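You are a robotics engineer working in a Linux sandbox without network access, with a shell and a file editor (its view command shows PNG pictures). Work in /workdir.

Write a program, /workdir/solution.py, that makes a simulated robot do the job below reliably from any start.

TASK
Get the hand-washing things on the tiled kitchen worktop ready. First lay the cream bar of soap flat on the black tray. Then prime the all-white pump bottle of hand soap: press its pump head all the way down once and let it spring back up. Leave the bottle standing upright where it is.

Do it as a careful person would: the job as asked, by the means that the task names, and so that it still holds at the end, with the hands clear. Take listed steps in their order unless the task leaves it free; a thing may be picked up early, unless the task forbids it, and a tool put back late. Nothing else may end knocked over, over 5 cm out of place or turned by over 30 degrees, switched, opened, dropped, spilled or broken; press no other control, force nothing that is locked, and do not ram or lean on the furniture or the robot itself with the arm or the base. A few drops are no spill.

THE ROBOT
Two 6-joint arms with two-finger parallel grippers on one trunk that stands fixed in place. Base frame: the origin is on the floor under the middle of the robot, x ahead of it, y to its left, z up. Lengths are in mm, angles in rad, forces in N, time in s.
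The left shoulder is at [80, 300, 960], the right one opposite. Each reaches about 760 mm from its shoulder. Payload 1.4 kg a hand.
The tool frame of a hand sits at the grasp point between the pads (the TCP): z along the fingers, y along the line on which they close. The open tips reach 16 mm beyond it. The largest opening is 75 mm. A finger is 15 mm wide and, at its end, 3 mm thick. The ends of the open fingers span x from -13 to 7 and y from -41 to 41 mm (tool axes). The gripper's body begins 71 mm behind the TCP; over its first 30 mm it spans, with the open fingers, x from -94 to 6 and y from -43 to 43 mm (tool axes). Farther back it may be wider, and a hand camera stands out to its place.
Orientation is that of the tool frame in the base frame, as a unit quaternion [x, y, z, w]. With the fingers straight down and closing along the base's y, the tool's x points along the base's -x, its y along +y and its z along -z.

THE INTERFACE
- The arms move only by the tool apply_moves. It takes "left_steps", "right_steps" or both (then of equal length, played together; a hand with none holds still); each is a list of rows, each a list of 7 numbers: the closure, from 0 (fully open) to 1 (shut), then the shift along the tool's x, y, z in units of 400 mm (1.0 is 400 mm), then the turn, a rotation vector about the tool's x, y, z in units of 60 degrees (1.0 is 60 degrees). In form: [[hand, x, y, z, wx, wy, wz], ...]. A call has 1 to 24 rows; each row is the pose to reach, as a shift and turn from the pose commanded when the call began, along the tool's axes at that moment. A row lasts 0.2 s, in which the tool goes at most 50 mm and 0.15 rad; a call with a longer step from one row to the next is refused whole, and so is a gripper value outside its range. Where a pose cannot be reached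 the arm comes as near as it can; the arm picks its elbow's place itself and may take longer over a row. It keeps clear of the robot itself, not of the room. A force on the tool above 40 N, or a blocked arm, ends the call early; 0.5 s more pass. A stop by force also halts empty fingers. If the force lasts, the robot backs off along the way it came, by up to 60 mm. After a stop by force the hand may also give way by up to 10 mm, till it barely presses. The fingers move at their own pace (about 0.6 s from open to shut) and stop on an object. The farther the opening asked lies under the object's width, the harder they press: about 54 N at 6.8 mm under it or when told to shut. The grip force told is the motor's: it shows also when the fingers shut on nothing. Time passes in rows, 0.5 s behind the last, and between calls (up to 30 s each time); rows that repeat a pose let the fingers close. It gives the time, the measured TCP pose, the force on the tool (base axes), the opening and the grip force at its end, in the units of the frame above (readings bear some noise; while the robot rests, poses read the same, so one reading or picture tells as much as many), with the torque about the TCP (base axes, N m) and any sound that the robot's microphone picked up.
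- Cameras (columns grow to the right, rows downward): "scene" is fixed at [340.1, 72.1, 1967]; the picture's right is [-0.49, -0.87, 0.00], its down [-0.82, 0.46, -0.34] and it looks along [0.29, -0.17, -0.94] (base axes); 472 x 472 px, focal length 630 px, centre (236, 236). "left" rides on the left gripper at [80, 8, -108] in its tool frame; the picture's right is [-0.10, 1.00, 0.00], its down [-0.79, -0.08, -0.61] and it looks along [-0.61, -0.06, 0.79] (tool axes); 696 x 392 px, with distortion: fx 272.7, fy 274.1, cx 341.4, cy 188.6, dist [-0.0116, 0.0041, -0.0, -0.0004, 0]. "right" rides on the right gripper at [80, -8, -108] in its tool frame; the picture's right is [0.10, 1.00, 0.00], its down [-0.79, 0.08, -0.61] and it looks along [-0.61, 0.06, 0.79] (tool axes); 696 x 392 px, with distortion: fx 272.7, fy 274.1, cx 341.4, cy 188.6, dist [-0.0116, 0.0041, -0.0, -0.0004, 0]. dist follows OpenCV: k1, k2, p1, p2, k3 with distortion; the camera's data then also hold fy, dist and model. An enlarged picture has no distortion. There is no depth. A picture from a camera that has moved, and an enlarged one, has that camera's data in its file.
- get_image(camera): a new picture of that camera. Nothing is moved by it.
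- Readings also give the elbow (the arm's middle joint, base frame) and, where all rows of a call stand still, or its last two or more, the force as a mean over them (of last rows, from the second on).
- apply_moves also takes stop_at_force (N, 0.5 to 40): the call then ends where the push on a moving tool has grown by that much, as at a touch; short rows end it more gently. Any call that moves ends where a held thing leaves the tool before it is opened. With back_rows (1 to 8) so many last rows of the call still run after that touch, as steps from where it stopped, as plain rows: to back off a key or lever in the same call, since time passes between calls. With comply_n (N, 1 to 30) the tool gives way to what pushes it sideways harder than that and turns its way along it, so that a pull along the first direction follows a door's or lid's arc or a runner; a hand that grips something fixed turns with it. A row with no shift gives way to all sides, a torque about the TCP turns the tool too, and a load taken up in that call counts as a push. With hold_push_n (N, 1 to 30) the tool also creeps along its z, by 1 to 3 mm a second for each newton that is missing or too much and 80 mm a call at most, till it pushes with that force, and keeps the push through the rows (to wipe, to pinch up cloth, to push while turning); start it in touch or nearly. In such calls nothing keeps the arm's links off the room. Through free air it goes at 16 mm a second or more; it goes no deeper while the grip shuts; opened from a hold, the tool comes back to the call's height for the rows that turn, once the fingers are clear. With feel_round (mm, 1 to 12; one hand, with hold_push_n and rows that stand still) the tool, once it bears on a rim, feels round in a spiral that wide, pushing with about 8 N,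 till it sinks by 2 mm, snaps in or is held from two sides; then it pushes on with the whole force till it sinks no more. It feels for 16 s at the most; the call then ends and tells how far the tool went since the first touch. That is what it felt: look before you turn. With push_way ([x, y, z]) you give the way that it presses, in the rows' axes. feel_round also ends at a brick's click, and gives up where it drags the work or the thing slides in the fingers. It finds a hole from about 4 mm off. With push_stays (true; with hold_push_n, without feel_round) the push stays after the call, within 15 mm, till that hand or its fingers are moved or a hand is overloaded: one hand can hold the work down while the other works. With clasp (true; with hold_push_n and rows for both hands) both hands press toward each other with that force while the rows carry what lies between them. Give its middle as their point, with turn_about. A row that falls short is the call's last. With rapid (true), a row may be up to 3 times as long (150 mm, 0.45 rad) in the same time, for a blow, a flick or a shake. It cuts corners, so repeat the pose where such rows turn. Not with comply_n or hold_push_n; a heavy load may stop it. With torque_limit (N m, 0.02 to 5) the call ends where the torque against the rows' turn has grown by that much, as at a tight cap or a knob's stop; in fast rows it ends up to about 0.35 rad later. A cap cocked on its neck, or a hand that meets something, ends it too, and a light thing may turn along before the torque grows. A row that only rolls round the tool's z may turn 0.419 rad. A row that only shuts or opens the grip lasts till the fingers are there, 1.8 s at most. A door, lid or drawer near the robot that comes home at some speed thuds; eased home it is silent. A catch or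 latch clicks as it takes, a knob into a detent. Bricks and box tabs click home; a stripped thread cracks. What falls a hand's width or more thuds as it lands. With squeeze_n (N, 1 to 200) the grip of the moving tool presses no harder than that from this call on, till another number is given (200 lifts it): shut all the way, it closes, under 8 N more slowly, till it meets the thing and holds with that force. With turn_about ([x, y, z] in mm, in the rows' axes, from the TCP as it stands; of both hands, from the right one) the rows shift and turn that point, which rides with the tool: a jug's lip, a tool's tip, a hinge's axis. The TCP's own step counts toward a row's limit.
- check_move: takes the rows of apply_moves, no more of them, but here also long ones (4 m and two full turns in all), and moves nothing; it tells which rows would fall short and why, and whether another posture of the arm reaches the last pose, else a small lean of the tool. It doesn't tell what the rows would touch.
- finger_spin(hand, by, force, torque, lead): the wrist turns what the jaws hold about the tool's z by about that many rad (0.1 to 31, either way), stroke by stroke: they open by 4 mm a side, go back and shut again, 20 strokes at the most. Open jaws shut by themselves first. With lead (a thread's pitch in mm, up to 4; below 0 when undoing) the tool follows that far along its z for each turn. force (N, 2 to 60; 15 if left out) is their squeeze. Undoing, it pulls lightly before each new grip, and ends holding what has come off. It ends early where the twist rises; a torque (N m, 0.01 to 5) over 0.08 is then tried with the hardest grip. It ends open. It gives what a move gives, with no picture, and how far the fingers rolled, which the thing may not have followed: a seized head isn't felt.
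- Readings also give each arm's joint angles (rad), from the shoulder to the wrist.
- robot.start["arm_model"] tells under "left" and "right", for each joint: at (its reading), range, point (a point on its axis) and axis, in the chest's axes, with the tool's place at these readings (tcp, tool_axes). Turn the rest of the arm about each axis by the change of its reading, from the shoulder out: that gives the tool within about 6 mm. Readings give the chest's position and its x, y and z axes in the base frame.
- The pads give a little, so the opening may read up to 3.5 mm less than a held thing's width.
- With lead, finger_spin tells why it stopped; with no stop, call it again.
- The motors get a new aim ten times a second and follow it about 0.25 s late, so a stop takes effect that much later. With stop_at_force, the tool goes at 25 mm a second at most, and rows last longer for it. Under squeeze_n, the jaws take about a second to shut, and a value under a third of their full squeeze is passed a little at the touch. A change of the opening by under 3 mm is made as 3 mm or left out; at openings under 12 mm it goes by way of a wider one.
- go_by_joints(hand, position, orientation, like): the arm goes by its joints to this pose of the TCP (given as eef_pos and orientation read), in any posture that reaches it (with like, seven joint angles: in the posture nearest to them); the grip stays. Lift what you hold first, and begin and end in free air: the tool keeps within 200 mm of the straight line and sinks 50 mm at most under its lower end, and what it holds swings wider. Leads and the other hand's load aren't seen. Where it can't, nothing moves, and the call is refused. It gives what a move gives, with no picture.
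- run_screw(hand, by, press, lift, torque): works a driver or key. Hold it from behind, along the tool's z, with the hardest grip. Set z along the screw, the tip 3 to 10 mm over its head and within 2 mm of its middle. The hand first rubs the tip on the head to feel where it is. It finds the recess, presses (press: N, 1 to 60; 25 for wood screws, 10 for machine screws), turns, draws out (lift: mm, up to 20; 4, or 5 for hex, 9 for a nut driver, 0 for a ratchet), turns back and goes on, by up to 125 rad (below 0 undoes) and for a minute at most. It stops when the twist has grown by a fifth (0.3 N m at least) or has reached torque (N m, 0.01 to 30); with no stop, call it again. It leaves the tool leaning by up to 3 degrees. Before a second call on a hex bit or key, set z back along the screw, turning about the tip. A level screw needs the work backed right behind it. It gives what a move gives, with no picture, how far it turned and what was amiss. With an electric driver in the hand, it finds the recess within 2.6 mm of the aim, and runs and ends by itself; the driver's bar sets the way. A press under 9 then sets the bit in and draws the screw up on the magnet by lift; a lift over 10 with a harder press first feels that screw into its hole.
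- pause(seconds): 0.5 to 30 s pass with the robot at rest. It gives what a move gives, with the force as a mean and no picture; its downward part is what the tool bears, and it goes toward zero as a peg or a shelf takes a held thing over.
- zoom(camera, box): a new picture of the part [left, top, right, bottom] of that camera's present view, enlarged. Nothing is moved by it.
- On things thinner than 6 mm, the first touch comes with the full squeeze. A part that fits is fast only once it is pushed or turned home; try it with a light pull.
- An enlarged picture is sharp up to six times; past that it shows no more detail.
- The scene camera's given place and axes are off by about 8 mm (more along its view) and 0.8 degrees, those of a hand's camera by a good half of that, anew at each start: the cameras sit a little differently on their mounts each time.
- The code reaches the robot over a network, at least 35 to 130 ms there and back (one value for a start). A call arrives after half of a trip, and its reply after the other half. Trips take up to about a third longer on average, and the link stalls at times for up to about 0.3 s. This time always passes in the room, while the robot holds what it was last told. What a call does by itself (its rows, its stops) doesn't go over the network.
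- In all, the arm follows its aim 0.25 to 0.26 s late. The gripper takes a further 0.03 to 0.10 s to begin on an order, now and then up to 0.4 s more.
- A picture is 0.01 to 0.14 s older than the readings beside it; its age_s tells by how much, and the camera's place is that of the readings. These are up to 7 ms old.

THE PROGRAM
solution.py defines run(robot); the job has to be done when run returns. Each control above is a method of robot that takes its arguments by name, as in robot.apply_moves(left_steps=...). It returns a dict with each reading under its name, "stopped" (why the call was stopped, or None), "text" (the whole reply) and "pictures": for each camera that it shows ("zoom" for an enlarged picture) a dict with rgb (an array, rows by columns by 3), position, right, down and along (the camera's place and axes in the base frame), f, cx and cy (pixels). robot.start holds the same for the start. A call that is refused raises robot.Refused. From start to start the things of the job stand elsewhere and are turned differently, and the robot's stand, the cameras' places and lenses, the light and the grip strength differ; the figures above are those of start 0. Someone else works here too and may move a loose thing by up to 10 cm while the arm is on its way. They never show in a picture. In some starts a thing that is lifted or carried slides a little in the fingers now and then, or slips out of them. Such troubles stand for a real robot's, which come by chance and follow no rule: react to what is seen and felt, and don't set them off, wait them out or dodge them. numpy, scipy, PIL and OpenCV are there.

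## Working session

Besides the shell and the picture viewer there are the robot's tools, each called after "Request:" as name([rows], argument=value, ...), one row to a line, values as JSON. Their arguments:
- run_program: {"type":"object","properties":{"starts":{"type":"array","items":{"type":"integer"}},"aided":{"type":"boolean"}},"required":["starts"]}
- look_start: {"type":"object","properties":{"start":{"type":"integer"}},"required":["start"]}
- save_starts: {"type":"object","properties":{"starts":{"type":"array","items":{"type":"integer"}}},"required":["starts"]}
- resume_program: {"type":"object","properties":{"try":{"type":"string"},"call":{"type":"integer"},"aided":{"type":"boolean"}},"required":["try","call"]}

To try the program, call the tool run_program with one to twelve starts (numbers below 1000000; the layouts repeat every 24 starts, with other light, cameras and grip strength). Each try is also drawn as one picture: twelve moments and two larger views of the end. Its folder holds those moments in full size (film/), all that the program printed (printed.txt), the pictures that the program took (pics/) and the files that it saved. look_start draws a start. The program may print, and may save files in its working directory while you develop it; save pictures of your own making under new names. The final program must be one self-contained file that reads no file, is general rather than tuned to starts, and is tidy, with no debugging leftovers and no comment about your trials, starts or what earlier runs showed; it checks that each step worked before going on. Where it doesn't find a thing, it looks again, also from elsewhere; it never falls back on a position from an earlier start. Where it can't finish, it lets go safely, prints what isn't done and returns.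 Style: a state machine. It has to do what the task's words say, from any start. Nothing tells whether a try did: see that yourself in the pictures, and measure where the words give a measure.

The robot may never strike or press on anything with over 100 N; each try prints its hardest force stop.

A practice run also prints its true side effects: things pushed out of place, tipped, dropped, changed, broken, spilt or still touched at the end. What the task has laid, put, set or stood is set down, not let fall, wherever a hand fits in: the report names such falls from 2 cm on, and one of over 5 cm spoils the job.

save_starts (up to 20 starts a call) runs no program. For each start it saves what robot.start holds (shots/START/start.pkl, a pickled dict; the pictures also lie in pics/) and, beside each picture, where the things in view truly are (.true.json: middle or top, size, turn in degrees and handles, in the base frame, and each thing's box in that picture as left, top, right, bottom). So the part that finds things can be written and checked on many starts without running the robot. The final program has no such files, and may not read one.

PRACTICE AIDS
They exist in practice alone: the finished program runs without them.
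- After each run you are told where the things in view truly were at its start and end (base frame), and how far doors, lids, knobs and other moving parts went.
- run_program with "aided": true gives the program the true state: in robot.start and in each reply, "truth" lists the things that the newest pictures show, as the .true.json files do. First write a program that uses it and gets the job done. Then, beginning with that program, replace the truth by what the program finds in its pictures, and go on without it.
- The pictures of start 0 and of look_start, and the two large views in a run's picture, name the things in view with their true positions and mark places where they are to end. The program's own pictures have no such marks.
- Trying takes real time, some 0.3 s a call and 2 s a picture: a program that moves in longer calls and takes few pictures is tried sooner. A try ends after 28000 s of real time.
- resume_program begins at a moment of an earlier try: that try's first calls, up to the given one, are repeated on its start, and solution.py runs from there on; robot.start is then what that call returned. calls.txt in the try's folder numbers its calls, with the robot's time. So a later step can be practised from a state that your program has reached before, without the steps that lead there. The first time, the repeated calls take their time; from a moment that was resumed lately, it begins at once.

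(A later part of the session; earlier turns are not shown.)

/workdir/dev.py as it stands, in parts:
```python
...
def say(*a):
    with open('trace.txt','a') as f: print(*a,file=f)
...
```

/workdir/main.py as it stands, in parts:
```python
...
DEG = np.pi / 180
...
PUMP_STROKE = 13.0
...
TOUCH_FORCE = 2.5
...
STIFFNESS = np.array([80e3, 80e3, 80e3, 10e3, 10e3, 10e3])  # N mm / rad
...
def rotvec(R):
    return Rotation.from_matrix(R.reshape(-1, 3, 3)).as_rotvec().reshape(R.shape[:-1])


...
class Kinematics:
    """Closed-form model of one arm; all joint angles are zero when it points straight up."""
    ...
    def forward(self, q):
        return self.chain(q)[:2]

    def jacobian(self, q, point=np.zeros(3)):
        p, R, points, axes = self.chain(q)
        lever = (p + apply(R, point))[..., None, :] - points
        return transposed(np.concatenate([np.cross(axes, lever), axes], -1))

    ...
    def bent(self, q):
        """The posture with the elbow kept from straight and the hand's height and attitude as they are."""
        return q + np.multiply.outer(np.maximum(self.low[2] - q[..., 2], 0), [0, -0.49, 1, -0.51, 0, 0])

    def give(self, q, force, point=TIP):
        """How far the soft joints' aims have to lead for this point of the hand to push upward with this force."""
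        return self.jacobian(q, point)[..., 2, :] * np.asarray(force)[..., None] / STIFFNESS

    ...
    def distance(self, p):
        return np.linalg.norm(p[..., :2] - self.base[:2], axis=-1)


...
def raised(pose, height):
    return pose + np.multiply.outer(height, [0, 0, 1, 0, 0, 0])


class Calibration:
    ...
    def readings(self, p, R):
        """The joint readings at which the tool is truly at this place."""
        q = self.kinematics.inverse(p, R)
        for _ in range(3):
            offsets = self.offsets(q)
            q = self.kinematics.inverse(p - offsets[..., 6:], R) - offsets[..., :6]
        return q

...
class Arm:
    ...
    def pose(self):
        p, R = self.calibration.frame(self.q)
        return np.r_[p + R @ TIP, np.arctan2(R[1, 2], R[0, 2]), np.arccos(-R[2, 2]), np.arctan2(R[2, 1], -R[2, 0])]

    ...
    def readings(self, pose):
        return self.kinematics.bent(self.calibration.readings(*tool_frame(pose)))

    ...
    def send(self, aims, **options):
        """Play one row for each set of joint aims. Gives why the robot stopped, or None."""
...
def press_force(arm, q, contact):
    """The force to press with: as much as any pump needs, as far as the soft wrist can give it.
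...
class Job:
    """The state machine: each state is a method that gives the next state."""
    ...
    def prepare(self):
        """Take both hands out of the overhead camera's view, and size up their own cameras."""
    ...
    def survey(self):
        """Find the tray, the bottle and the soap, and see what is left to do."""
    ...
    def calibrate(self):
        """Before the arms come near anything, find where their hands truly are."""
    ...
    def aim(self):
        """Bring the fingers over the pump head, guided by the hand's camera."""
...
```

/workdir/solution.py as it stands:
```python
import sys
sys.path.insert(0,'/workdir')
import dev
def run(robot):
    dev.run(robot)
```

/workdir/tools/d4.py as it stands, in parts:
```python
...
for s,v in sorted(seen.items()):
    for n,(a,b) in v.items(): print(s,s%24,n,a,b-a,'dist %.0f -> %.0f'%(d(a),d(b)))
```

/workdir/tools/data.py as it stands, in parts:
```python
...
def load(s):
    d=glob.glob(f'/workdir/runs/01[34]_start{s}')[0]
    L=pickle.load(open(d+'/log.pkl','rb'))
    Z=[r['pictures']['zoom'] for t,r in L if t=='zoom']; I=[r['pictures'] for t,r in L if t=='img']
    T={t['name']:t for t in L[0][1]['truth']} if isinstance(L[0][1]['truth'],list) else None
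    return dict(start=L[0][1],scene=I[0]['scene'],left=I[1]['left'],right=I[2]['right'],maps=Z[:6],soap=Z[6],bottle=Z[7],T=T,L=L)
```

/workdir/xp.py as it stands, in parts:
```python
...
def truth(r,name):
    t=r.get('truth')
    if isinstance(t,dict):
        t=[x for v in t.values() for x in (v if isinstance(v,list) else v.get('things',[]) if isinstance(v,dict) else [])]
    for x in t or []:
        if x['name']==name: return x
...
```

```bash
cd /workdir/tools && cat > d11.py <<'E'
import pickle,glob,sys,numpy as np
sys.path[:0]=['/workdir']
import main
for f in sorted(glob.glob('/workdir/runs/*/log.pkl')):
    try: log=pickle.load(open(f,'rb'))
    except Exception as e: continue
    best=(0,)
    for e in log:
        if e[0]=='call':
            r=e[3]
            for t in r.get('truth') or []:
                if t['name']=='hand soap pump' and t.get('now',0)>best[0] and e[1] in('apply_moves','pause'):
                    F=max((r.get(h+'_force',[0,0,0])[2] for h in('left','right')))
                    best=(t['now'],F,[k for k in e[2] if 'steps' not in k],len(next((v for k,v in e[2].items() if 'steps' in k),[])),(r.get('stopped') or '')[:60])
    if best[0]>4.5: print(f.split('/')[3],*best)
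E
timeout 570 python3 d11.py; ls /workdir/runs | cut -c1-3 | uniq -c | tr '\n' ' '
```

```text
034_start18 8.9 8.9 [] 15 
034_start21 6.9 9.4 [] 15 
034_start6 8.8 8.8 [] 15 
056_start18 11.6 13.2 [] 5 
056_start2 9.0 15.1 [] 5 
056_start21 10.1 14.2 [] 5 
056_start6 13.0 15.4 [] 5 
      1 003       1 004       1 005       1 006       3 007       1 008       1 009       1 010       1 011       1 012      12 013      12 014       2 015       1 016       2 017       3 018       2 019       1 020       1 021       4 022       1 023       1 024       1 025       1 026       1 027       1 028       2 029       2 030       8 031       1 032       4 033       3 034       3 035       4 036       8 037       3 038       8 039       1 040       3 041       3 042      11 043       2 044       8 045       8 046       6 055       4 056       2 057      12 058       8 059      10 060 
```

```bash
cd /workdir && for d in runs/0{2,3,4}[0-9]_*; do [ -f $d/trace.txt ] && grep -H -iE 'pressed|stroke|HOLD|blocked|^M |sound' $d/trace.txt | head -3; done | cut -c6-210 | head -70
```

```text
022_start0/trace.txt:    56 pressed [ 1.4  0.3 -0.5  0.   0.2  0. ] 11.0
022_start2/trace.txt:    59 pressed [ 1.1  0.1 -0.9  0.   0.6  0.1] 11.0
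022_start22/trace.txt:    46 pressed [-1.3 -0.2  0.1  0.  -0.5 -0. ] 11.0
024_start0/trace.txt:    56 pressed [ 3.5  0.4 -1.6 -0.2  0.9  0.2] 19.0
026_start0/trace.txt:hold 4.5 {'push_stays': True} None 71.7 pose [-2.2  0.3 -5.3 -0.   0.4  0. ] F [8.1, 1.2, 6.3] [] {'right_mean force': [0.16, -0.08, 4.95]}
026_start0/trace.txt:   STOP 68 stopped in row 7 (right hand): the arm was blocked (hand on something outside); the commanded pose is now the 
026_start0/trace.txt:hold 8 {'push_stays': True} stopped in row 7 (right hand): the arm was blocked (hand on something outside); the commanded pose is now the measured one 83.6 pose [ 3.1  1.7  0.5  0.   6
028_start2/trace.txt:   STOP 62 stopped in row 14 (right hand): the arm was blocked (hand on something outside); the commanded pose is now the
028_start2/trace.txt:   STOP 72 stopped in row 13 (right hand): the arm was blocked (hand on something outside); the commanded pose is now the
028_start2/trace.txt:   STOP 81 stopped in row 15 (right hand): the arm was blocked (hand on something outside); the commanded pose is now the
029_start22/trace.txt:   STOP 52 stopped in row 12 (right hand): the arm was blocked (hand on something outside); the commanded pose is now the
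029_start22/trace.txt:   STOP 64 stopped in row 9 (right hand): the arm was blocked (hand on something outside); the commanded pose is now the 
029_start3/trace.txt:   STOP 59 stopped in row 15 (right hand): the arm was blocked (hand on something outside); the commanded pose is now the
029_start3/trace.txt:   STOP 68 stopped in row 15 (right hand): the arm was blocked (hand on something outside); the commanded pose is now the
030_start22/trace.txt:   STOP 49 stopped in row 10 (right hand): the arm was blocked (hand on something outside); the commanded pose is now the
030_start22/trace.txt:   STOP 60 stopped in row 10 (right hand): the arm was blocked (hand on something outside); the commanded pose is now the
030_start22/trace.txt:   STOP 65 stopped in row 13 (right hand): the arm was blocked; the commanded pose is now the measured one
030_start3/trace.txt:   STOP 60 stopped in row 11 (right hand): the arm was blocked (hand on something outside); the commanded pose is now the
030_start3/trace.txt:   STOP 68 stopped in row 12 (right hand): the arm was blocked (hand on something outside); the commanded pose is now the
030_start3/trace.txt:   STOP 87 stopped in row 24 (right hand): the arm was blocked (hand on something outside); the commanded pose is now the
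031_start2/trace.txt:M touch False [-0.8, -4.7, -0.8] [-1.2, -0.5, 2.0] 0.8 0
031_start2/trace.txt:M up5 False [-1.4, -6.7, -1.0] [0.81, 0.13, 5.39] 2.4 0
031_start2/trace.txt:   STOP 62 stopped in row 9 (right hand): the arm was blocked (hand on something outside); the commanded pose is now the 
031_start26/trace.txt:M touch False [-0.0, -3.4, -0.4] [0.3, 0.0, 2.3] 1.1 0
031_start26/trace.txt:M up5 False [-0.8, -5.9, -1.0] [0.75, 0.0, 4.67] 2.7 0
031_start26/trace.txt:M down5 False [0.6, -7.5, -0.3] [-2.57, 0.24, 3.07] 3.7 0
031_start27/trace.txt:M touch False [-0.7, -3.3, -0.7] [2.7, -0.1, 2.3] 0.7 0
031_start27/trace.txt:M up5 False [-1.4, -7.3, -0.8] [2.61, 0.45, 5.96] 2.6 0
031_start27/trace.txt:M down5 False [-0.8, -7.3, -0.5] [1.23, 0.11, 4.24] 3.3 0
031_start3/trace.txt:M touch False [-0.5, -1.8, -0.5] [2.1, -0.4, 3.5] 0.7 0
031_start3/trace.txt:M up5 False [-1.3, -4.5, -0.6] [3.52, -0.06, 5.5] 1.9 0
031_start3/trace.txt:M down5 False [-0.8, -5.2, -0.4] [2.47, 0.3, 4.77] 2.1 0
031_start50/trace.txt:M touch False [-0.8, -2.4, -0.6] [0.9, 0.0, 3.1] 0.6 0
031_start50/trace.txt:M up5 False [-1.4, -6.3, -1.0] [-0.65, 0.08, 4.76] 2.5 0
031_start50/trace.txt:   STOP 64 stopped in row 9 (right hand): the arm was blocked (hand on something outside); the commanded pose is now the 
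031_start51/trace.txt:M touch False [-0.2, -2.9, -0.6] [2.4, -0.4, 4.1] 0.6 0
031_start51/trace.txt:M up5 False [-1.0, -5.3, -0.9] [-0.44, 0.42, 4.56] 2.6 0
031_start51/trace.txt:M down5 False [0.1, -7.1, -0.5] [-1.79, -0.05, 3.39] 3.5 0
031_start74/trace.txt:M touch False [0.5, -0.2, -0.2] [1.9, 0.2, 2.1] 1.2 0
031_start74/trace.txt:M up5 False [-0.2, -2.4, -0.5] [1.24, 0.05, 5.98] 3.0 0
031_start74/trace.txt:   STOP 60 stopped in row 9 (right hand): the arm was blocked (hand on something outside); the commanded pose is now the 
031_start75/trace.txt:M touch False [0.1, -4.0, -0.6] [0.8, 0.6, 3.0] 0.7 0
031_start75/trace.txt:M up5 False [-0.3, -5.5, -0.7] [1.6, -0.01, 5.55] 2.0 0
031_start75/trace.txt:M down5 False [0.8, -6.1, -0.2] [-3.02, -0.38, 2.99] 2.5 0
032_start3/trace.txt:M 0 524 top 24.0 at 8 row 0  [-2.47, -0.87, 17.32] [0.135, 0.066, -0.064] 78
032_start3/trace.txt:M 0 524 top 29.0 at 9 row 0  [-0.77, -1.21, 21.96] [0.162, 0.079, -0.087] 93
032_start3/trace.txt:M 0 524 top 31.5 at 10 row 0  [-5.94, 0.04, 22.49] [0.177, 0.086, -0.087] 102
033_start0/trace.txt:   STOP 59 stopped in row 13 (right hand): the arm was blocked (hand on something outside); the commanded pose is now the
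033_start0/trace.txt:    59 pressed [0.  1.8 6.5 0.1 3.9 0.3] 19.68 23.03 stopped in row 13 (right hand): the arm was blocked (hand on something outside); the commanded pose is now the measured one
033_start14/trace.txt:   STOP 46 stopped in row 13 (right hand): the arm was blocked (hand on something outside); the commanded pose is now the
033_start14/trace.txt:    46 pressed [-0.8  4.6 12.9  0.4  4.2  3.9] 22.3 26.09 stopped in row 13 (right hand): the arm was blocked (hand on something outside); the commanded pose is now the measured one
033_start22/trace.txt:    45 pressed [-1.  -0.3 -1.7  0.  -0.2 -0.2] 17.86 20.9 None
033_start3/trace.txt:    58 pressed [ 0.1 -0.3 -0.7 -0.1  0.7  0.7] 27.0 27.0 None
034_start18/trace.txt:M up 4.0 False [3.9, 4.7, 2.7] [-1.8, 0.57, 3.44] -2.8 1.7 0
034_start18/trace.txt:M up 5.7 False [5.3, 5.9, 4.8] [-1.4, 0.62, 5.01] -4.7 3.5 0
034_start18/trace.txt:M up 7.3 False [6.9, 7.4, 6.2] [-2.33, 0.37, 6.92] -6.9 4.7 0
034_start21/trace.txt:M up 4.0 False [3.9, 4.4, 3.5] [-1.82, 0.41, 3.58] -1.6 1.4 0
034_start21/trace.txt:M up 5.5 False [5.3, 5.6, 5.0] [-0.14, 0.12, 5.06] -3.6 2.6 0
034_start21/trace.txt:M up 7.0 False [6.9, 6.7, 6.7] [-0.18, 0.15, 6.96] -5.0 3.9 0
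034_start6/trace.txt:M up 4.0 False [3.9, 5.1, 3.2] [-1.79, -1.27, 4.06] -1.1 1.8 0
034_start6/trace.txt:M up 5.7 False [5.9, 5.6, 5.5] [0.4, 0.35, 5.94] -2.7 3.0 0
034_start6/trace.txt:M up 7.5 False [7.4, 7.1, 6.6] [-3.34, -2.79, 5.6] -6.3 4.8 0
035_start0/trace.txt:M 0.42x10 F 18.9 t 5.20 23  [0.9 1.3 1.  1.6]
035_start0/trace.txt:M 0.44x10 F 19.6 t 5.20 23  [-1.2 -0.4 -0.7  1.3]
035_start0/trace.txt:   STOP 63 stopped in row 10 (right hand): the arm was blocked (hand on something outside); the commanded pose is now the
035_start14/trace.txt:M 0.42x10 F 21.7 t 5.30 23  [-2.1 -1.1  0.   0. ]
035_start14/trace.txt:M 0.44x10 F 22.7 t 5.20 23  [-2.1  0.3 -0.8 -0.4]
035_start14/trace.txt:   STOP 55 stopped in row 9 (right hand): the arm was blocked (hand on something outside); the commanded pose is now the 
035_start22/trace.txt:M 0.42x10 F 17.1 t 5.10 23  [-0.2 -0.   0.3  0.9]
035_start22/trace.txt:M 0.44x10 F 17.9 t 5.20 23  [-0.3  0.1  1.2  0.4]
```

```bash
cd /workdir/tools && cat > d12.py <<'E'
from replay import *
np.set_printoptions(precision=3,suppress=True,linewidth=200)
for run in sys.argv[1:]:
    log=pickle.load(open(f'/workdir/runs/{run}/log.pkl','rb')); start=[e for e in log if e[0]=='start'][0][1]
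    print(run)
    for i,e in enumerate(log):
        if e[0]=='call': last=e
        if e[0]=='send':
            r=last[3]; now=[t['now'] for t in r.get('truth') or [] if t['name']=='hand soap pump']
            if now and now[0]>3:
                k=Kinematics(start,e[1]); err=e[4][-1]-e[5]; J=k.jacobian(e[5]); w=np.linalg.solve(J.T,STIFFNESS*err)
                print(' pump',now[0],'err',err,'model F',np.round(-w[:3],1),'read',r[e[1]+'_force'],r[e[1]+'_torque'],'tau read/err',np.round(-(J.T@np.r_[r[e[1]+'_force'],1000*np.array(r[e[1]+'_torque'])])/1000,2),len(e[4]))
E
python3 d12.py 034_start6 034_start18 056_start6 056_start2 | cut -c1-220
```

```text
034_start6
 pump 4.8 err [ 0.     0.045  0.033  0.081 -0.007 -0.006] model F [-0.3 -0.1  7.5] read [-2.6, -2.5, 6.9] [0.06, -0.07, 0.01] tau read/err [ 0.98  3.82  2.16  0.77 -0.69  0.08] 5
 pump 5.9 err [ 0.     0.055  0.037  0.114 -0.007 -0.001] model F [-1.7 -1.1  8.1] read [0.7, 0.8, 8.3] [0.01, -0.05, -0.08] tau read/err [-0.25  4.01  3.23  1.16 -0.03 -0.08] 5
 pump 7.7 err [ 0.     0.067  0.047  0.123 -0.007 -0.016] model F [-1.1 -0.7 10.9] read [-1.5, -1.7, 8.4] [0.03, -0.08, 0.0] tau read/err [ 0.7   4.41  2.88  1.04 -0.51  0.03] 5
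 pump 8.8 err [-0.002  0.058  0.04   0.161 -0.016  0.005] model F [-2.1 -1.1  7.4] read [-1.6, -0.3, 8.8] [0.05, -0.1, 0.02] tau read/err [-0.06  4.56  3.12  1.15 -0.3  -0.04] 15
 pump 6.0 err [-0.002  0.038  0.03   0.109 -0.015  0.001] model F [-0.2  0.2  5.3] read [-1.1, -0.4, 6.0] [0.12, -0.11, 0.09] tau read/err [-0.01  3.21  2.2   0.85 -0.15 -0.11] 5
 pump 3.4 err [-0.002  0.019  0.016  0.064 -0.014 -0.004] model F [0.2 0.6 2.6] read [-1.2, -0.7, 1.9] [0.06, -0.14, -0.02] tau read/err [ 0.24  1.23  0.67  0.32 -0.26 -0.08] 5
034_start18
 pump 3.5 err [0.    0.033 0.027 0.061 0.004 0.007] model F [ 1.4 -0.4  6.1] read [-3.4, 0.8, 4.5] [0.0, -0.02, 0.06] tau read/err [-0.58  2.63  1.26  0.41  0.65 -0.13] 5
 pump 4.7 err [0.    0.042 0.034 0.079 0.005 0.007] model F [ 1.2 -0.3  7.6] read [-1.4, 1.4, 6.2] [-0.06, -0.05, -0.07] tau read/err [-0.72  3.33  2.15  0.78  0.33 -0.01] 5
 pump 6.1 err [0.002 0.052 0.042 0.099 0.005 0.007] model F [ 1.4 -0.7  9.3] read [-3.2, 0.8, 8.8] [-0.05, -0.08, -0.04] tau read/err [-0.47  4.81  2.93  1.05  0.58 -0.05] 5
 pump 7.7 err [0.    0.062 0.044 0.127 0.003 0.005] model F [-1.   0.4  9.6] read [-1.2, 0.8, 9.0] [-0.01, -0.01, 0.07] tau read/err [-0.53  4.63  3.17  1.11  0.42 -0.05] 5
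 pump 8.9 err [ 0.     0.055  0.039  0.155  0.01  -0.009] model F [-1.6  0.6  7. ] read [-1.2, -0.5, 8.9] [-0.08, -0.11, -0.06] tau read/err [0.3  4.66 3.27 1.22 0.15 0.1 ] 15
 pump 6.2 err [0.002 0.035 0.034 0.094 0.012 0.002] model F [ 2.9 -1.2  6.5] read [-0.9, -0.2, 4.8] [-0.04, -0.04, 0.02] tau read/err [0.06 2.52 1.72 0.62 0.18 0.03] 5
 pump 3.1 err [ 0.002  0.015  0.017  0.064  0.013 -0.004] model F [ 2.  -0.9  2.5] read [0.5, -0.3, 3.5] [-0.04, 0.0, -0.05] tau read/err [ 0.23  1.69  1.38  0.49 -0.11  0.05] 5
056_start6
 pump 5.1 err [ 0.     0.054  0.032  0.026  0.037 -0.029] model F [ 3.5 -6.7 10. ] read [0.1, -0.4, 8.4] [0.14, 0.01, 0.09] tau read/err [ 0.13  4.13  2.7   0.74  0.49 -0.06] 5
 pump 8.8 err [ 0.     0.082  0.039 -0.009  0.061 -0.086] model F [  4.8 -16.3  15.3] read [-0.4, 1.0, 10.7] [0.19, 0.08, 0.24] tau read/err [-0.8   5.2   3.45  0.92  0.7  -0.05] 5
 pump 8.6 err [ 0.     0.101  0.034  0.029  0.086 -0.075] model F [ -4.4 -18.6  15.7] read [-0.3, -0.7, 11.3] [0.16, 0.08, 0.03] tau read/err [0.3  5.55 3.55 0.96 0.43 0.  ] 5
 pump 10.7 err [ 0.001  0.117  0.039  0.017  0.106 -0.094] model F [ -5.2 -20.9  18.8] read [-0.8, 0.0, 11.8] [0.19, 0.04, 0.36] tau read/err [-0.45  5.86  3.77  1.07  0.72 -0.05] 5
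 pump 12.2 err [ 0.001  0.134  0.042 -0.012  0.122 -0.139] model F [ -6.6 -24.1  22.2] read [-0.7, 0.1, 14.7] [0.2, 0.11, 0.21] tau read/err [-0.34  7.21  4.68  1.3   0.62 -0.  ] 5
 pump 12.2 err [ 0.001  0.146  0.041  0.027  0.142 -0.121] model F [-11.8 -25.1  22.4] read [0.4, 2.3, 15.2] [0.21, 0.1, 0.13] tau read/err [-1.28  7.28  5.11  1.42  0.94 -0.11] 5
 pump 13.0 err [ 0.003  0.163  0.045  0.007  0.163 -0.147] model F [-13.9 -26.8  25.6] read [-3.2, 0.7, 15.4] [0.24, 0.08, 0.4] tau read/err [-1.14  7.77  4.76  1.41  0.5   0.02] 5
 pump 13.0 err [ 0.001  0.166  0.042  0.094  0.181 -0.096] model F [-18.7 -26.   23.4] read [-1.3, 2.7, 17.4] [0.26, 0.12, 0.14] tau read/err [-1.7   8.49  5.68  1.63  0.88 -0.08] 5
056_start2
 pump 5.1 err [-0.     0.075 -0.     0.026  0.068 -0.045] model F [-39.9 -27.    3. ] read [2.4, 2.5, 8.3] [0.08, 0.02, 0.17] tau read/err [-1.72  4.45  2.83  0.68  1.15 -0.14] 5
 pump 5.0 err [-0.     0.098  0.02   0.038  0.09  -0.045] model F [-31.6 -24.8   8.2] read [2.5, 2.7, 8.6] [0.09, 0.08, 0.16] tau read/err [-1.84  4.55  2.88  0.65  1.17 -0.09] 5
 pump 6.4 err [ 0.003  0.145 -0.011 -0.012  0.108 -0.121] model F [-78.7 -51.1   6.2] read [1.6, 2.4, 10.0] [0.15, 0.05, 0.17] tau read/err [-1.65  5.47  3.41  0.84  1.03 -0.1 ] 5
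 pump 6.0 err [ 0.003  0.159 -0.001  0.006  0.123 -0.106] model F [-76.7 -49.8   8.8] read [-3.4, -0.7, 11.1] [0.13, 0.09, 0.11] tau read/err [0.36 6.53 3.51 0.82 0.18 0.21] 5
 pump 8.5 err [ 0.003  0.182 -0.008  0.004  0.141 -0.133] model F [-92.7 -55.8   9.1] read [3.1, 2.5, 13.2] [0.18, 0.11, 0.16] tau read/err [-1.72  7.11  4.5   1.09  1.4  -0.11] 5
 pump 8.3 err [ 0.003  0.205 -0.011  0.003  0.157 -0.152] model F [-106.   -60.2    9.8] read [2.8, 3.6, 12.3] [0.19, 0.06, 0.19] tau read/err [-2.42  6.65  4.27  1.08  1.35 -0.17] 5
 pump 8.8 err [ 0.005  0.227 -0.016 -0.006  0.17  -0.178] model F [-118.7  -64.5   10.8] read [-1.0, 1.7, 13.5] [0.26, 0.02, 0.1] tau read/err [-1.12  7.72  4.54  1.18  0.6  -0.04] 5
 pump 9.0 err [ 0.005  0.238 -0.016  0.061  0.192 -0.141] model F [-126.4  -65.7   10.7] read [-2.5, 0.4, 15.1] [0.32, 0.02, 0.09] tau read/err [-0.3   8.79  5.01  1.31  0.46  0.02] 5
```

```bash
cd /workdir && cat runs/032_start3/solution.py | cut -c1-220; grep '^M' runs/032_start3/trace.txt | cut -c1-150 | head -40; for d in 035_start14 036_* ; do for e in runs/$d; do echo == $e; grep -E '^M|STOP|pressed' $e/trace.txt | cut -c1-150 | head -12; done; done; cat runs/035_start14/solution.py | cut -c1-220
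```

```text
import sys
sys.path.insert(0,'/workdir')
import dev,pickle,main
from main import *
def exp(robot):
    J=Job(robot); J.prepare(); J.survey(); J.calibrate()
    arm=J.arm=J.arms[0]; K=arm.kinematics; arm.grip(1)
    for xy,tilt in (((565,160),0),((640,165),25),((640,165),45)):
        p=np.r_[xy,TOP]; pose=poses_at(p,K.bearing(p),tilt*DEG)
        arm.move(raised(pose,70),stride=20); arm.look(J.tiles)
        lo,hi=14,34
        for it in range(4):
            top=(lo+hi)/2
            arm.move(raised(pose,25),stride=10); arm.settle(raised(pose,20),3); arm.move(raised(pose,6),stride=5)
            resting=arm.readings(pose); arm.follow([resting+K.give(resting,-2.5)],8)
            q=arm.q.copy(); F=np.minimum(2.5+3*np.arange(1,25),top); aims=q+K.give(q,-F); n=(F<top).sum()+1
            st=arm.send(aims); r=robot.last; row=int(st.split('row ')[1].split()[0]) if st else 0
            dev.say('M',tilt,round(K.distance(p)),'top',top,'at',n,'row',row,(st or '')[28:70],r.get('left_mean force'),np.round(aims[-1]-q,3)[1:4].tolist(),round(np.linalg.norm(K.forward(aims[-1])[0]-K.forward(q)[0])))
            if 0<row<24: hi=top
            else: lo=top
            arm.move(raised(arm.pose(),25),stride=10)
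def run(robot):
    dev.run(robot,exp)
M 0 524 top 24.0 at 8 row 0  [-2.47, -0.87, 17.32] [0.135, 0.066, -0.064] 78
M 0 524 top 29.0 at 9 row 0  [-0.77, -1.21, 21.96] [0.162, 0.079, -0.087] 93
M 0 524 top 31.5 at 10 row 0  [-5.94, 0.04, 22.49] [0.177, 0.086, -0.087] 102
M 0 524 top 32.75 at 11 row 0  [-3.03, -0.54, 24.74] [0.183, 0.09, -0.093] 105
M 25 595 top 24.0 at 8 row 0  [-2.7, -0.72, 15.62] [0.166, 0.098, 0.187] 144
M 25 595 top 29.0 at 9 row 0  [0.49, -1.1, 21.31] [0.201, 0.118, 0.221] 169
M 25 595 top 31.5 at 10 row 0  [-3.67, 0.03, 22.22] [0.218, 0.129, 0.249] 185
M 25 595 top 32.75 at 11 row 24 ): the arm was blocked (hand on something  [0.53, -0.83, 24.28] [0.227, 0.134, 0.256] 190
M 45 595 top 24.0 at 8 row 24 ): the arm was blocked (hand on something  [1.21, -0.05, 21.53] [0.172, 0.117, 0.34] 199
M 45 595 top 29.0 at 9 row 11 ): the arm was blocked (hand on something  [7.19, -1.51, 25.94] [0.207, 0.14, 0.402] 232
M 45 595 top 26.5 at 8 row 11 ): the arm was blocked (hand on something  [7.78, -2.09, 25.25] [0.187, 0.127, 0.355] 209
M 45 595 top 25.25 at 8 row 24 ): the arm was blocked (hand on something  [7.42, -1.77, 23.82] [0.179, 0.121, 0.343] 202
== runs/035_start14
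M 0.42x10 F 21.7 t 5.30 23  [-2.1 -1.1  0.   0. ]
M 0.44x10 F 22.7 t 5.20 23  [-2.1  0.3 -0.8 -0.4]
   STOP 55 stopped in row 9 (right hand): the arm was blocked (hand on something outside); the commanded pose is now the 
M 0.5x1 F 25.9 t 2.30 23 row 9 ( [-1.7  4.5  4.7  3.3]
M   paused [-0.3  3.4 -0.8  2. ] 2.4 [ 748. -109.  957. -100.    0.]
M   lifted [ 0.8  2.6  2.2 -2.3]
== runs/036_start0
   STOP 130 stopped in row 12 (right hand): the arm was blocked (hand on something outside); the commanded pose is now the
    130 pressed [-1.5  1.5  3.5  0.4  4.  -2.2] 21.38 stopped in row 12 (right hand): the arm was blocked (hand on something outside); the commanded p
== runs/036_start1
   STOP 117 stopped in row 11 (right hand): the arm was blocked (hand on something outside); the commanded pose is now the
    117 pressed [ 3.1 -0.4 16.5 -0.   4.3 -6.3] 27.0 stopped in row 11 (right hand): the arm was blocked (hand on something outside); the commanded po
== runs/036_start2
== runs/036_start3
   STOP 83 stopped in row 22 (right hand): the held thing left the tool; the commanded pose is now the measured one
   STOP 174 stopped in row 12 (right hand): the arm was blocked (hand on something outside); the commanded pose is now the
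    174 pressed [ 0.6 -0.  -1.3  0.1  2.  -3. ] 27.0 stopped in row 12 (right hand): the arm was blocked (hand on something outside); the commanded po
import sys
sys.path.insert(0,'/workdir')
import dev,pickle,main
from main import *
def exp(robot):
    J=Job(robot); J.prepare(); J.survey(); J.calibrate(); J.aim(); J.touch()
    arm=J.arm; K=arm.kinematics; h=arm.hand
    def stroke(G,tag,**o):
        touch=arm.pose(); c=J.pump.contact; g1=abs(K.give(arm.q,1.0,c)[3]); G=np.array(G,float); F=np.r_[np.maximum(G/g1,2.5)]
        sunk=arm.readings(raised(touch,-np.clip((F-2.5)*0.8,0,13)))
        t0=robot.pause(seconds=0.5)['clock']
        st=arm.send(sunk+K.give(sunk,-F,c),**o); r=robot.last
        dev.say('M',tag,'F %.1f'%F.max(),'t %.2f'%(r['clock']-t0),len(F),(st or '')[11:18],np.round((arm.pose()-touch)*dev.P6,1)[[0,1,2,4]])
        if st:
            arm.note(robot.pause(seconds=1.5)); arm.picture()
            dev.say('M   paused',np.round((arm.pose()-touch)*dev.P6,1)[[0,1,2,4]],robot.truth['hand soap pump'].get('now'),dev.tr(robot,'hand soap bottle'))
            arm.aim=arm.readings(raised(touch,-17)); arm.move(raised(touch,20),stride=8); dev.say('M   lifted',np.round((arm.pose()-touch)*dev.P6,1)[[0,1,2,4]])
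            arm.settle(raised(touch,18),3); J.touch()
    def prof(top,n,up=0.07):
        k=int(np.ceil((top-0.06)/up)); r=np.linspace(0.06,top,k+1)[1:]
        return np.r_[r,[top]*(n-1),np.linspace(top,0.0,24-k-n+1)[1:] if 24-k-n+1>=k+2 else np.linspace(top,0,k+2)[1:]][:24]
    for top,n in (0.42,10),(0.44,10),(0.50,1),(0.53,1),(0.46,10),(0.56,1),(0.50,9),(0.56,7):
        stroke(prof(top,n),f'{top}x{n}')
    arm.move(raised(arm.pose(),20),stride=8)
def run(robot):
    dev.run(robot,exp)
```

```bash
cd /workdir && cat > exp_force.py <<'E'
import sys
sys.path.insert(0,'/workdir')
import dev,main
from main import *
def exp(robot):
    J=Job(robot); J.prepare(); J.survey(); J.calibrate(); J.survey(); J.aim(); J.touch()
    arm=J.arm; k=arm.kinematics; h=arm.hand
    touch,contact=arm.pose(),J.pump.contact; top=float(press_force(arm,arm.q,contact))
    dev.say('M plan top %.1f'%top,'q',np.degrees(arm.q),'dist %.0f'%k.distance(touch))
    def aims(F):
        F=np.asarray(F,float); sunk=arm.readings(raised(touch,-np.minimum(F-TOUCH_FORCE,PUMP_STROKE-1)))
        return sunk+k.give(sunk,-F,contact)
    g=abs(k.give(arm.q,1.0,contact)[3]); last=TOUCH_FORCE
    for F in np.array([0.07,0.10,0.125])/g:
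        st=arm.send(aims(np.r_[(last+F)/2,[F]*5])); last=F; r=robot.last
        dev.say('M static %.1f'%F,'pump',robot.truth['hand soap pump']['now'],'mean',r.get(h+'_mean force'),(st or '')[:20])
        if st: return
    st=arm.send(aims(np.linspace(last,TOUCH_FORCE,5)))
    F=np.interp(range(1,25),[0,9],[TOUCH_FORCE,top]); A=aims(F)
    p0,R0=k.forward(arm.aim); p,R=k.forward(k.bent(A))
    rows=np.c_[np.full(len(p),arm.closure),(p-p0)@R0/400,rotvec(R0.T@R)/(60*DEG)]
    dev.say('M check',robot.check_move(**{h+'_steps':rows.tolist()})['text'][:300].replace('\n',' | '))
    st=arm.send(A); r=robot.last
    dev.say('M held %.1f'%top,'mean',r.get(h+'_mean force'),'pump',robot.truth['hand soap pump']['now'],(st or '')[:20],(arm.pose()-touch)*dev.P6)
def run(robot):
    dev.run(robot,exp)
E
cp exp_force.py solution.py; cd tools; cat > d13.py <<'E'
import pickle,sys
sys.path[:0]=['/workdir']
import main
for s in (2409,2481,2417,2418,2419,2420,2421,2422,2423):
    log=pickle.load(open(f'/workdir/runs/060_start{s}/log.pkl','rb'))
    print(s,max(t['now'] for e in log if e[0]=='call' for t in e[3].get('truth') or [] if t['name']=='hand soap pump'),end=' | ')
log=pickle.load(open('/workdir/runs/056_start2/log.pkl','rb'))
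c=[e for e in log if e[0]=='call' and e[1]=='apply_moves' and len(e[2].get('right_steps',[]))==5][-1]; print(); print(c[3]['text'][:900])
E
python3 d13.py
```

```text
2409 1.5 | 2481 2.3 | 2417 1.1 | 2418 1.5 | 2419 1.8 | 2420 2.3 | 2421 1.9 | 2422 1.2 | 2423 2.2 | 
clock: 88.1
left_eef_pos: [367.7, 354.3, 998.7]
left_orientation: [-0.084, 0.951, 0.023, 0.296]
left_force: [1.1, -0.2, -0.5]
left_torque: [-0.06, 0.03, 0.0]
left_opening: 74.9
left_finger_force: 0.1
left_joint angles: [-0.178, -0.227, 0.0, 2.021, 0.745, 1.564, -0.002]
left_elbow: [21.1, 293.1, 1217.1]
right_eef_pos: [668.6, -314.3, 1042.3]
right_orientation: [0.388, 0.576, -0.421, 0.583]
right_force: [-2.5, 0.4, 15.1]
right_torque: [0.32, 0.02, 0.09]
right_opening: 7.4
right_finger_force: 0.1
right_joint angles: [0.255, 1.061, 0.0, 0.881, -0.712, 3.037, -0.372]
right_elbow: [302.1, -236.9, 1088.9]
right hand out of reach, approached as far as the arm can: row 2 (row 2: joint 5 at its end (1 is at the shoulder); short by 5.0 mm and 0.017 rad)
right joints allow a turn about the tool's z of: [2.618, -1.92]
chest position: [-0.3, 0.2, 960.1]
chest axes: [[1.0, 0.0, 0.0004], [0.0, 1.0, -0.0
```

Request:
run_program(starts=[2,6,21,2412,2420,2422], aided=true)

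```text
start 2: the program ran to its end; ended at 86 s after 72 calls; force stops 0; side effects: hand soap pump is still touched; picture: runs/061_start2/film.png
truly, at the start (base frame, mm): bar of soap middle [627.0, 86.0, 892.0], turned -134.0 degrees; tea tray top [636.0, -260.0, 886.0], turned -77.0 degrees; hand soap pump middle [646.0, -301.0, 1051.0], slid to -0.0 (shut 0.0, open 13.0); left burner knob middle [507.0, -430.0, 780.0], turned to -0.0 degrees (shut 0.0, open 150.0); lacquer tray middle [636.0, -260.0, 890.0], turned -77.0 degrees; rear burner knob middle [507.0, -430.0, 700.0], turned to 0.0 degrees (shut 0.0, open 150.0); hand soap bottle middle [647.0, -309.0, 957.0], turned -167.0 degrees; chopstick drawer middle [702.0, -61.0, 767.0], slid to 0.0 (shut 0.0, open 400.0); right sink cupboard door middle [523.0, 448.0, 505.0], turned to 0.0 degrees (shut 0.0, open 100.0); fish grill drawer middle [602.0, -655.0, 704.0], slid to 0.0 (shut 0.0, open 320.0)
truly, at the end (base frame, mm): bar of soap middle [627.0, 86.0, 892.0], turned -134.0 degrees; tea tray top [636.0, -260.0, 886.0], turned -77.0 degrees; hand soap pump middle [646.0, -301.0, 1049.0], slid to 2.1 (shut 0.0, open 13.0); hand soap bottle middle [647.0, -309.0, 957.0], turned -167.0 degrees; lacquer tray middle [636.0, -260.0, 890.0], turned -77.0 degrees; chopstick drawer middle [702.0, -61.0, 767.0], slid to 0.0 (shut 0.0, open 400.0)
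truly, parts that move: hand soap pump slides from 0 (shut) to 13 (open) mm: -0 at the start, -0 to 4.2 on the way, 2.1 at the end; left burner knob turns from 0 (shut) to 150 (open) degrees: -0 at the start, -0 to -0 on the way, -0 at the end; rear burner knob turns from 0 (shut) to 150 (open) degrees: 0 at the start, 0 to 0 on the way, 0 at the end; chopstick drawer slides from 0 (shut) to 400 (open) mm: 0 at the start, 0 to 0 on the way, 0 at the end; right sink cupboard door turns from 0 (shut) to 100 (open) degrees: 0 at the start, 0 to 0 on the way, 0 at the end; fish grill drawer slides from 0 (shut) to 320 (open) mm: 0 at the start, 0 to 0 on the way, 0 at the end

start 6: the program ran to its end; ended at 93 s after 81 calls; force stops 0; side effects: hand soap pump is still touched; picture: runs/061_start6/film.png
truly, at the start (base frame, mm): bar of soap middle [663.0, 4.0, 892.0], turned -63.0 degrees; tea tray top [630.0, -183.0, 886.0], turned 175.0 degrees; hand soap pump middle [589.0, -179.0, 1051.0], slid to -0.0 (shut 0.0, open 13.0); left burner knob middle [507.0, -430.0, 780.0], turned to 0.0 degrees (shut 0.0, open 150.0); hand soap bottle middle [580.0, -178.0, 958.0], turned 85.0 degrees; rear burner knob middle [507.0, -430.0, 700.0], turned to -0.0 degrees (shut 0.0, open 150.0); lacquer tray middle [630.0, -183.0, 890.0], turned 175.0 degrees; chopstick drawer middle [702.0, -61.0, 767.0], slid to 0.0 (shut 0.0, open 400.0); right sink cupboard door middle [523.0, 448.0, 505.0], turned to 0.0 degrees (shut 0.0, open 100.0); fish grill drawer middle [602.0, -655.0, 704.0], slid to 0.0 (shut 0.0, open 320.0)
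truly, at the end (base frame, mm): bar of soap middle [663.0, 4.0, 892.0], turned -63.0 degrees; tea tray top [630.0, -183.0, 886.0], turned 175.0 degrees; hand soap pump middle [589.0, -179.0, 1048.0], slid to 2.9 (shut 0.0, open 13.0); hand soap bottle middle [580.0, -178.0, 958.0], turned 85.0 degrees; lacquer tray middle [630.0, -183.0, 890.0], turned 175.0 degrees; chopstick drawer middle [702.0, -61.0, 767.0], slid to 0.0 (shut 0.0, open 400.0); left burner knob middle [507.0, -430.0, 780.0], turned to 0.0 degrees (shut 0.0, open 150.0); rear burner knob middle [507.0, -430.0, 700.0], turned to -0.0 degrees (shut 0.0, open 150.0)
truly, parts that move: hand soap pump slides from 0 (shut) to 13 (open) mm: -0 at the start, -0 to 4.9 on the way, 2.9 at the end; left burner knob turns from 0 (shut) to 150 (open) degrees: 0 at the start, 0 to 0 on the way, 0 at the end; rear burner knob turns from 0 (shut) to 150 (open) degrees: -0 at the start, -0 to -0 on the way, -0 at the end; chopstick drawer slides from 0 (shut) to 400 (open) mm: 0 at the start, 0 to 0 on the way, 0 at the end; right sink cupboard door turns from 0 (shut) to 100 (open) degrees: 0 at the start, 0 to 0 on the way, 0 at the end; fish grill drawer slides from 0 (shut) to 320 (open) mm: 0 at the start, 0 to 0 on the way, 0 at the end

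start 21: the program ran to its end; ended at 84 s after 83 calls; force stops 0; side effects: hand soap pump is still touched; picture: runs/061_start21/film.png
truly, at the start (base frame, mm): bar of soap middle [626.0, 120.0, 892.0], turned -63.0 degrees; tea tray top [633.0, -220.0, 886.0], turned -155.0 degrees; hand soap pump middle [596.0, -238.0, 1051.0], slid to -0.0 (shut 0.0, open 13.0); left burner knob middle [507.0, -430.0, 780.0], turned to -0.0 degrees (shut 0.0, open 150.0); hand soap bottle middle [588.0, -241.0, 958.0], turned 115.0 degrees; lacquer tray middle [633.0, -220.0, 890.0], turned -155.0 degrees; rear burner knob middle [507.0, -430.0, 700.0], turned to 0.0 degrees (shut 0.0, open 150.0); chopstick drawer middle [702.0, -61.0, 767.0], slid to 0.0 (shut 0.0, open 400.0); right sink cupboard door middle [523.0, 448.0, 505.0], turned to 0.0 degrees (shut 0.0, open 100.0); fish grill drawer middle [602.0, -655.0, 704.0], slid to 0.0 (shut 0.0, open 320.0)
truly, at the end (base frame, mm): bar of soap middle [718.0, 92.0, 892.0], turned -60.0 degrees; tea tray top [633.0, -220.0, 886.0], turned -155.0 degrees; hand soap pump middle [596.0, -238.0, 1049.0], slid to 2.4 (shut 0.0, open 13.0); hand soap bottle middle [588.0, -241.0, 958.0], turned 115.0 degrees; lacquer tray middle [633.0, -220.0, 890.0], turned -155.0 degrees; chopstick drawer middle [702.0, -61.0, 767.0], slid to 0.0 (shut 0.0, open 400.0)
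truly, parts that move: hand soap pump slides from 0 (shut) to 13 (open) mm: -0 at the start, -0 to 4.3 on the way, 2.4 at the end; left burner knob turns from 0 (shut) to 150 (open) degrees: -0 at the start, -0 to -0 on the way, -0 at the end; rear burner knob turns from 0 (shut) to 150 (open) degrees: 0 at the start, 0 to 0 on the way, 0 at the end; chopstick drawer slides from 0 (shut) to 400 (open) mm: 0 at the start, 0 to 0 on the way, 0 at the end; right sink cupboard door turns from 0 (shut) to 100 (open) degrees: 0 at the start, 0 to 0 on the way, 0 at the end; fish grill drawer slides from 0 (shut) to 320 (open) mm: 0 at the start, 0 to 0 on the way, 0 at the end

start 2412: the program ran to its end; ended at 75 s after 67 calls; force stops 0; side effects: hand soap pump is still touched; picture: runs/061_start2412/film.png
truly, at the start (base frame, mm): bar of soap middle [632.0, 170.0, 892.0], turned 79.0 degrees; tea tray top [685.0, -177.0, 885.0], turned 114.0 degrees; hand soap pump middle [668.0, -139.0, 1050.0], slid to -0.0 (shut 0.0, open 13.0); left burner knob middle [507.0, -430.0, 780.0], turned to -0.0 degrees (shut 0.0, open 150.0); rear burner knob middle [507.0, -430.0, 700.0], turned to -0.0 degrees (shut 0.0, open 150.0); lacquer tray middle [685.0, -177.0, 889.0], turned 114.0 degrees; hand soap bottle middle [665.0, -131.0, 957.0], turned 24.0 degrees; chopstick drawer middle [702.0, -61.0, 767.0], slid to 0.0 (shut 0.0, open 400.0); right sink cupboard door middle [523.0, 448.0, 505.0], turned to 0.0 degrees (shut 0.0, open 100.0); fish grill drawer middle [602.0, -655.0, 704.0], slid to 0.0 (shut 0.0, open 320.0)
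truly, at the end (base frame, mm): bar of soap middle [632.0, 170.0, 892.0], turned 79.0 degrees; tea tray top [685.0, -177.0, 885.0], turned 114.0 degrees; hand soap pump middle [668.0, -139.0, 1047.0], slid to 2.9 (shut 0.0, open 13.0); hand soap bottle middle [665.0, -131.0, 957.0], turned 24.0 degrees; lacquer tray middle [685.0, -177.0, 889.0], turned 114.0 degrees; chopstick drawer middle [702.0, -61.0, 767.0], slid to 0.0 (shut 0.0, open 400.0)
truly, parts that move: hand soap pump slides from 0 (shut) to 13 (open) mm: -0 at the start, -0 to 5.1 on the way, 2.9 at the end; left burner knob turns from 0 (shut) to 150 (open) degrees: -0 at the start, -0 to -0 on the way, -0 at the end; rear burner knob turns from 0 (shut) to 150 (open) degrees: -0 at the start, -0 to -0 on the way, -0 at the end; chopstick drawer slides from 0 (shut) to 400 (open) mm: 0 at the start, 0 to 0 on the way, 0 at the end; right sink cupboard door turns from 0 (shut) to 100 (open) degrees: 0 at the start, 0 to 0 on the way, 0 at the end; fish grill drawer slides from 0 (shut) to 320 (open) mm: 0 at the start, 0 to 0 on the way, 0 at the end

start 2420: the program ran to its end; ended at 75 s after 60 calls; force stops 0; side effects: hand soap pump is still touched; picture: runs/061_start2420/film.png
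truly, at the start (base frame, mm): bar of soap middle [691.0, 161.0, 892.0], turned 72.0 degrees; tea tray top [709.0, -28.0, 885.0], turned 12.0 degrees; hand soap pump middle [750.0, -19.0, 1050.0], slid to -0.0 (shut 0.0, open 13.0); left burner knob middle [507.0, -430.0, 780.0], turned to 0.0 degrees (shut 0.0, open 150.0); rear burner knob middle [507.0, -430.0, 700.0], turned to -0.0 degrees (shut 0.0, open 150.0); chopstick drawer middle [702.0, -61.0, 767.0], slid to 0.0 (shut 0.0, open 400.0); lacquer tray middle [709.0, -28.0, 889.0], turned 12.0 degrees; right sink cupboard door middle [523.0, 448.0, 505.0], turned to 0.0 degrees (shut 0.0, open 100.0); fish grill drawer middle [602.0, -655.0, 704.0], slid to 0.0 (shut 0.0, open 320.0)
truly, at the end (base frame, mm): bar of soap middle [691.0, 161.0, 892.0], turned 72.0 degrees; tea tray top [709.0, -28.0, 885.0], turned 12.0 degrees; hand soap pump middle [748.0, -20.0, 1046.0], slid to 4.3 (shut 0.0, open 13.0); hand soap bottle middle [757.0, -18.0, 957.0], turned -78.0 degrees; lacquer tray middle [709.0, -28.0, 889.0], turned 12.0 degrees; chopstick drawer middle [702.0, -61.0, 767.0], slid to 0.0 (shut 0.0, open 400.0); kettle cord middle [1195.0, -86.0, 1067.0]
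truly, parts that move: hand soap pump slides from 0 (shut) to 13 (open) mm: -0 at the start, -0 to 4.3 on the way, 4.3 at the end; left burner knob turns from 0 (shut) to 150 (open) degrees: 0 at the start, 0 to 0 on the way, 0 at the end; rear burner knob turns from 0 (shut) to 150 (open) degrees: -0 at the start, -0 to -0 on the way, -0 at the end; chopstick drawer slides from 0 (shut) to 400 (open) mm: 0 at the start, 0 to 0 on the way, 0 at the end; right sink cupboard door turns from 0 (shut) to 100 (open) degrees: 0 at the start, 0 to 0 on the way, 0 at the end; fish grill drawer slides from 0 (shut) to 320 (open) mm: 0 at the start, 0 to 0 on the way, 0 at the end

start 2422: the program ran to its end; ended at 73 s after 59 calls; force stops 0; side effects: hand soap pump is still touched; picture: runs/061_start2422/film.png
truly, at the start (base frame, mm): bar of soap middle [688.0, 101.0, 892.0], turned -12.0 degrees; tea tray top [794.0, -136.0, 885.0], turned -77.0 degrees; hand soap pump middle [804.0, -177.0, 1050.0], slid to -0.0 (shut 0.0, open 13.0); left burner knob middle [507.0, -480.0, 780.0], turned to -0.0 degrees (shut 0.0, open 150.0); rear burner knob middle [507.0, -480.0, 700.0], turned to -0.0 degrees (shut 0.0, open 150.0); chopstick drawer middle [702.0, -111.0, 767.0], slid to 0.0 (shut 0.0, open 400.0); right sink cupboard door middle [523.0, 398.0, 505.0], turned to 0.0 degrees (shut 0.0, open 100.0); lacquer tray middle [794.0, -136.0, 889.0], turned -77.0 degrees; hand soap bottle middle [806.0, -185.0, 957.0], turned -166.0 degrees
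truly, at the end (base frame, mm): bar of soap middle [688.0, 101.0, 892.0], turned -12.0 degrees; tea tray top [794.0, -136.0, 885.0], turned -77.0 degrees; hand soap pump middle [802.0, -177.0, 1048.0], slid to 2.8 (shut 0.0, open 13.0); hand soap bottle middle [805.0, -185.0, 957.0], turned -166.0 degrees; lacquer tray middle [794.0, -136.0, 889.0], turned -77.0 degrees; chopstick drawer middle [702.0, -111.0, 767.0], slid to 0.0 (shut 0.0, open 400.0); kettle plug middle [1161.0, -100.0, 985.0], turned -90.0 degrees; kettle cord middle [1195.0, -136.0, 1067.0]
truly, parts that move: hand soap pump slides from 0 (shut) to 13 (open) mm: -0 at the start, -0 to 2.8 on the way, 2.8 at the end; left burner knob turns from 0 (shut) to 150 (open) degrees: -0 at the start, -0 to -0 on the way, -0 at the end; rear burner knob turns from 0 (shut) to 150 (open) degrees: -0 at the start, -0 to -0 on the way, -0 at the end; chopstick drawer slides from 0 (shut) to 400 (open) mm: 0 at the start, 0 to 0 on the way, 0 at the end; right sink cupboard door turns from 0 (shut) to 100 (open) degrees: 0 at the start, 0 to 0 on the way, 0 at the end
```

```bash
cd /workdir && for d in runs/061_*; do echo == $d; grep -E '^M|Error' $d/trace.txt | cut -c1-330; done
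```

```text
== runs/061_start2
M plan top 25.0 q [ 11.   38.4  76.7 -17.2  54.8   5.8] dist 612
M static 4.5 pump 2.1 mean [2.69, 0.38, 5.27] 
M static 6.4 pump 3.1 mean [1.89, 0.23, 6.77] 
M static 8.0 pump 4.2 mean [-1.17, -0.03, 7.83] 
M check every row is in reach
M held 25.0 mean [-4.46, -1.07, 21.37] pump 1.3 stopped in row 24 (r [ 0.2  0.   0.3 -0.   2.2  3.2]
== runs/061_start21
M plan top 25.0 q [ 21.1  19.2 104.4 -32.4  57.    4.6] dist 564
M static 4.4 pump 1.4 mean [0.52, 0.3, 4.96] 
M static 6.3 pump 2.8 mean [1.33, 0.34, 6.73] 
M static 7.8 pump 4.3 mean [-0.83, -0.37, 7.23] 
M check every row is in reach
M held 25.0 mean [2.78, 0.77, 21.52] pump 2.8 stopped in row 24 (r [ 2.6  1.5 -2.8  0.2  1.9  3.3]
== runs/061_start2412
M plan top 25.0 q [  4.2  44.8  65.5 -14.6 -52.9  -0.8] dist 650
M static 4.4 pump 2.3 mean [2.36, 0.51, 5.28] 
M static 6.3 pump 3.7 mean [2.22, 0.24, 6.47] 
M static 7.9 pump 5.1 mean [-0.48, -0.09, 7.56] 
M check every row is in reach
M held 25.0 mean [0.2, 0.03, 22.21] pump -0.0 stopped in row 24 (r [ 1.2  1.   2.3  0.   2.4 -3.6]
== runs/061_start2420
M plan top 17.8 q [ 21.6  62.7  38.7 -15.6  -1.7   3.2] dist 772
M static 2.8 pump 2.2 mean [-3.09, -1.26, 2.56] 
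M static 4.1 pump 2.7 mean [1.64, 0.73, 4.69] 
M static 5.1 pump 3.8 mean [-1.28, -0.85, 4.7] 
M check every row is in reach
M held 17.8 mean [-0.81, -0.19, 16.92] pump 0.6 stopped in row 24 (r [-1.6  1.6  2.8  0.2  3.4  0.1]
== runs/061_start2422
M plan top 17.9 q [  9.9  60.5  42.2 -19.4   2.7   3.4] dist 771
M static 2.9 pump 1.3 mean [2.02, 0.19, 2.96] 
M static 4.1 pump 2.4 mean [1.55, 0.14, 3.99] 
M static 5.1 pump 2.8 mean [5.79, 0.8, 5.42] 
M check every row is in reach
M held 17.9 mean [-2.25, -0.38, 16.53] pump 2.2 stopped in row 24 (r [-0.5 -0.5  2.7 -0.1  3.3 -0. ]
== runs/061_start6
M plan top 25.0 q [ 27.2  21.6 101.9 -31.1  56.2   0.6] dist 574
M static 4.4 pump 1.9 mean [0.52, 0.27, 4.49] 
M static 6.3 pump 3.9 mean [-0.58, -0.55, 5.84] 
M static 7.9 pump 4.9 mean [0.28, -0.16, 7.74] 
M check every row is in reach
M held 25.0 mean [0.87, 0.11, 21.13] pump 3.7 stopped in row 24 (r [ 1.6  1.2 -2.6  0.1  1.9  3.6]
```

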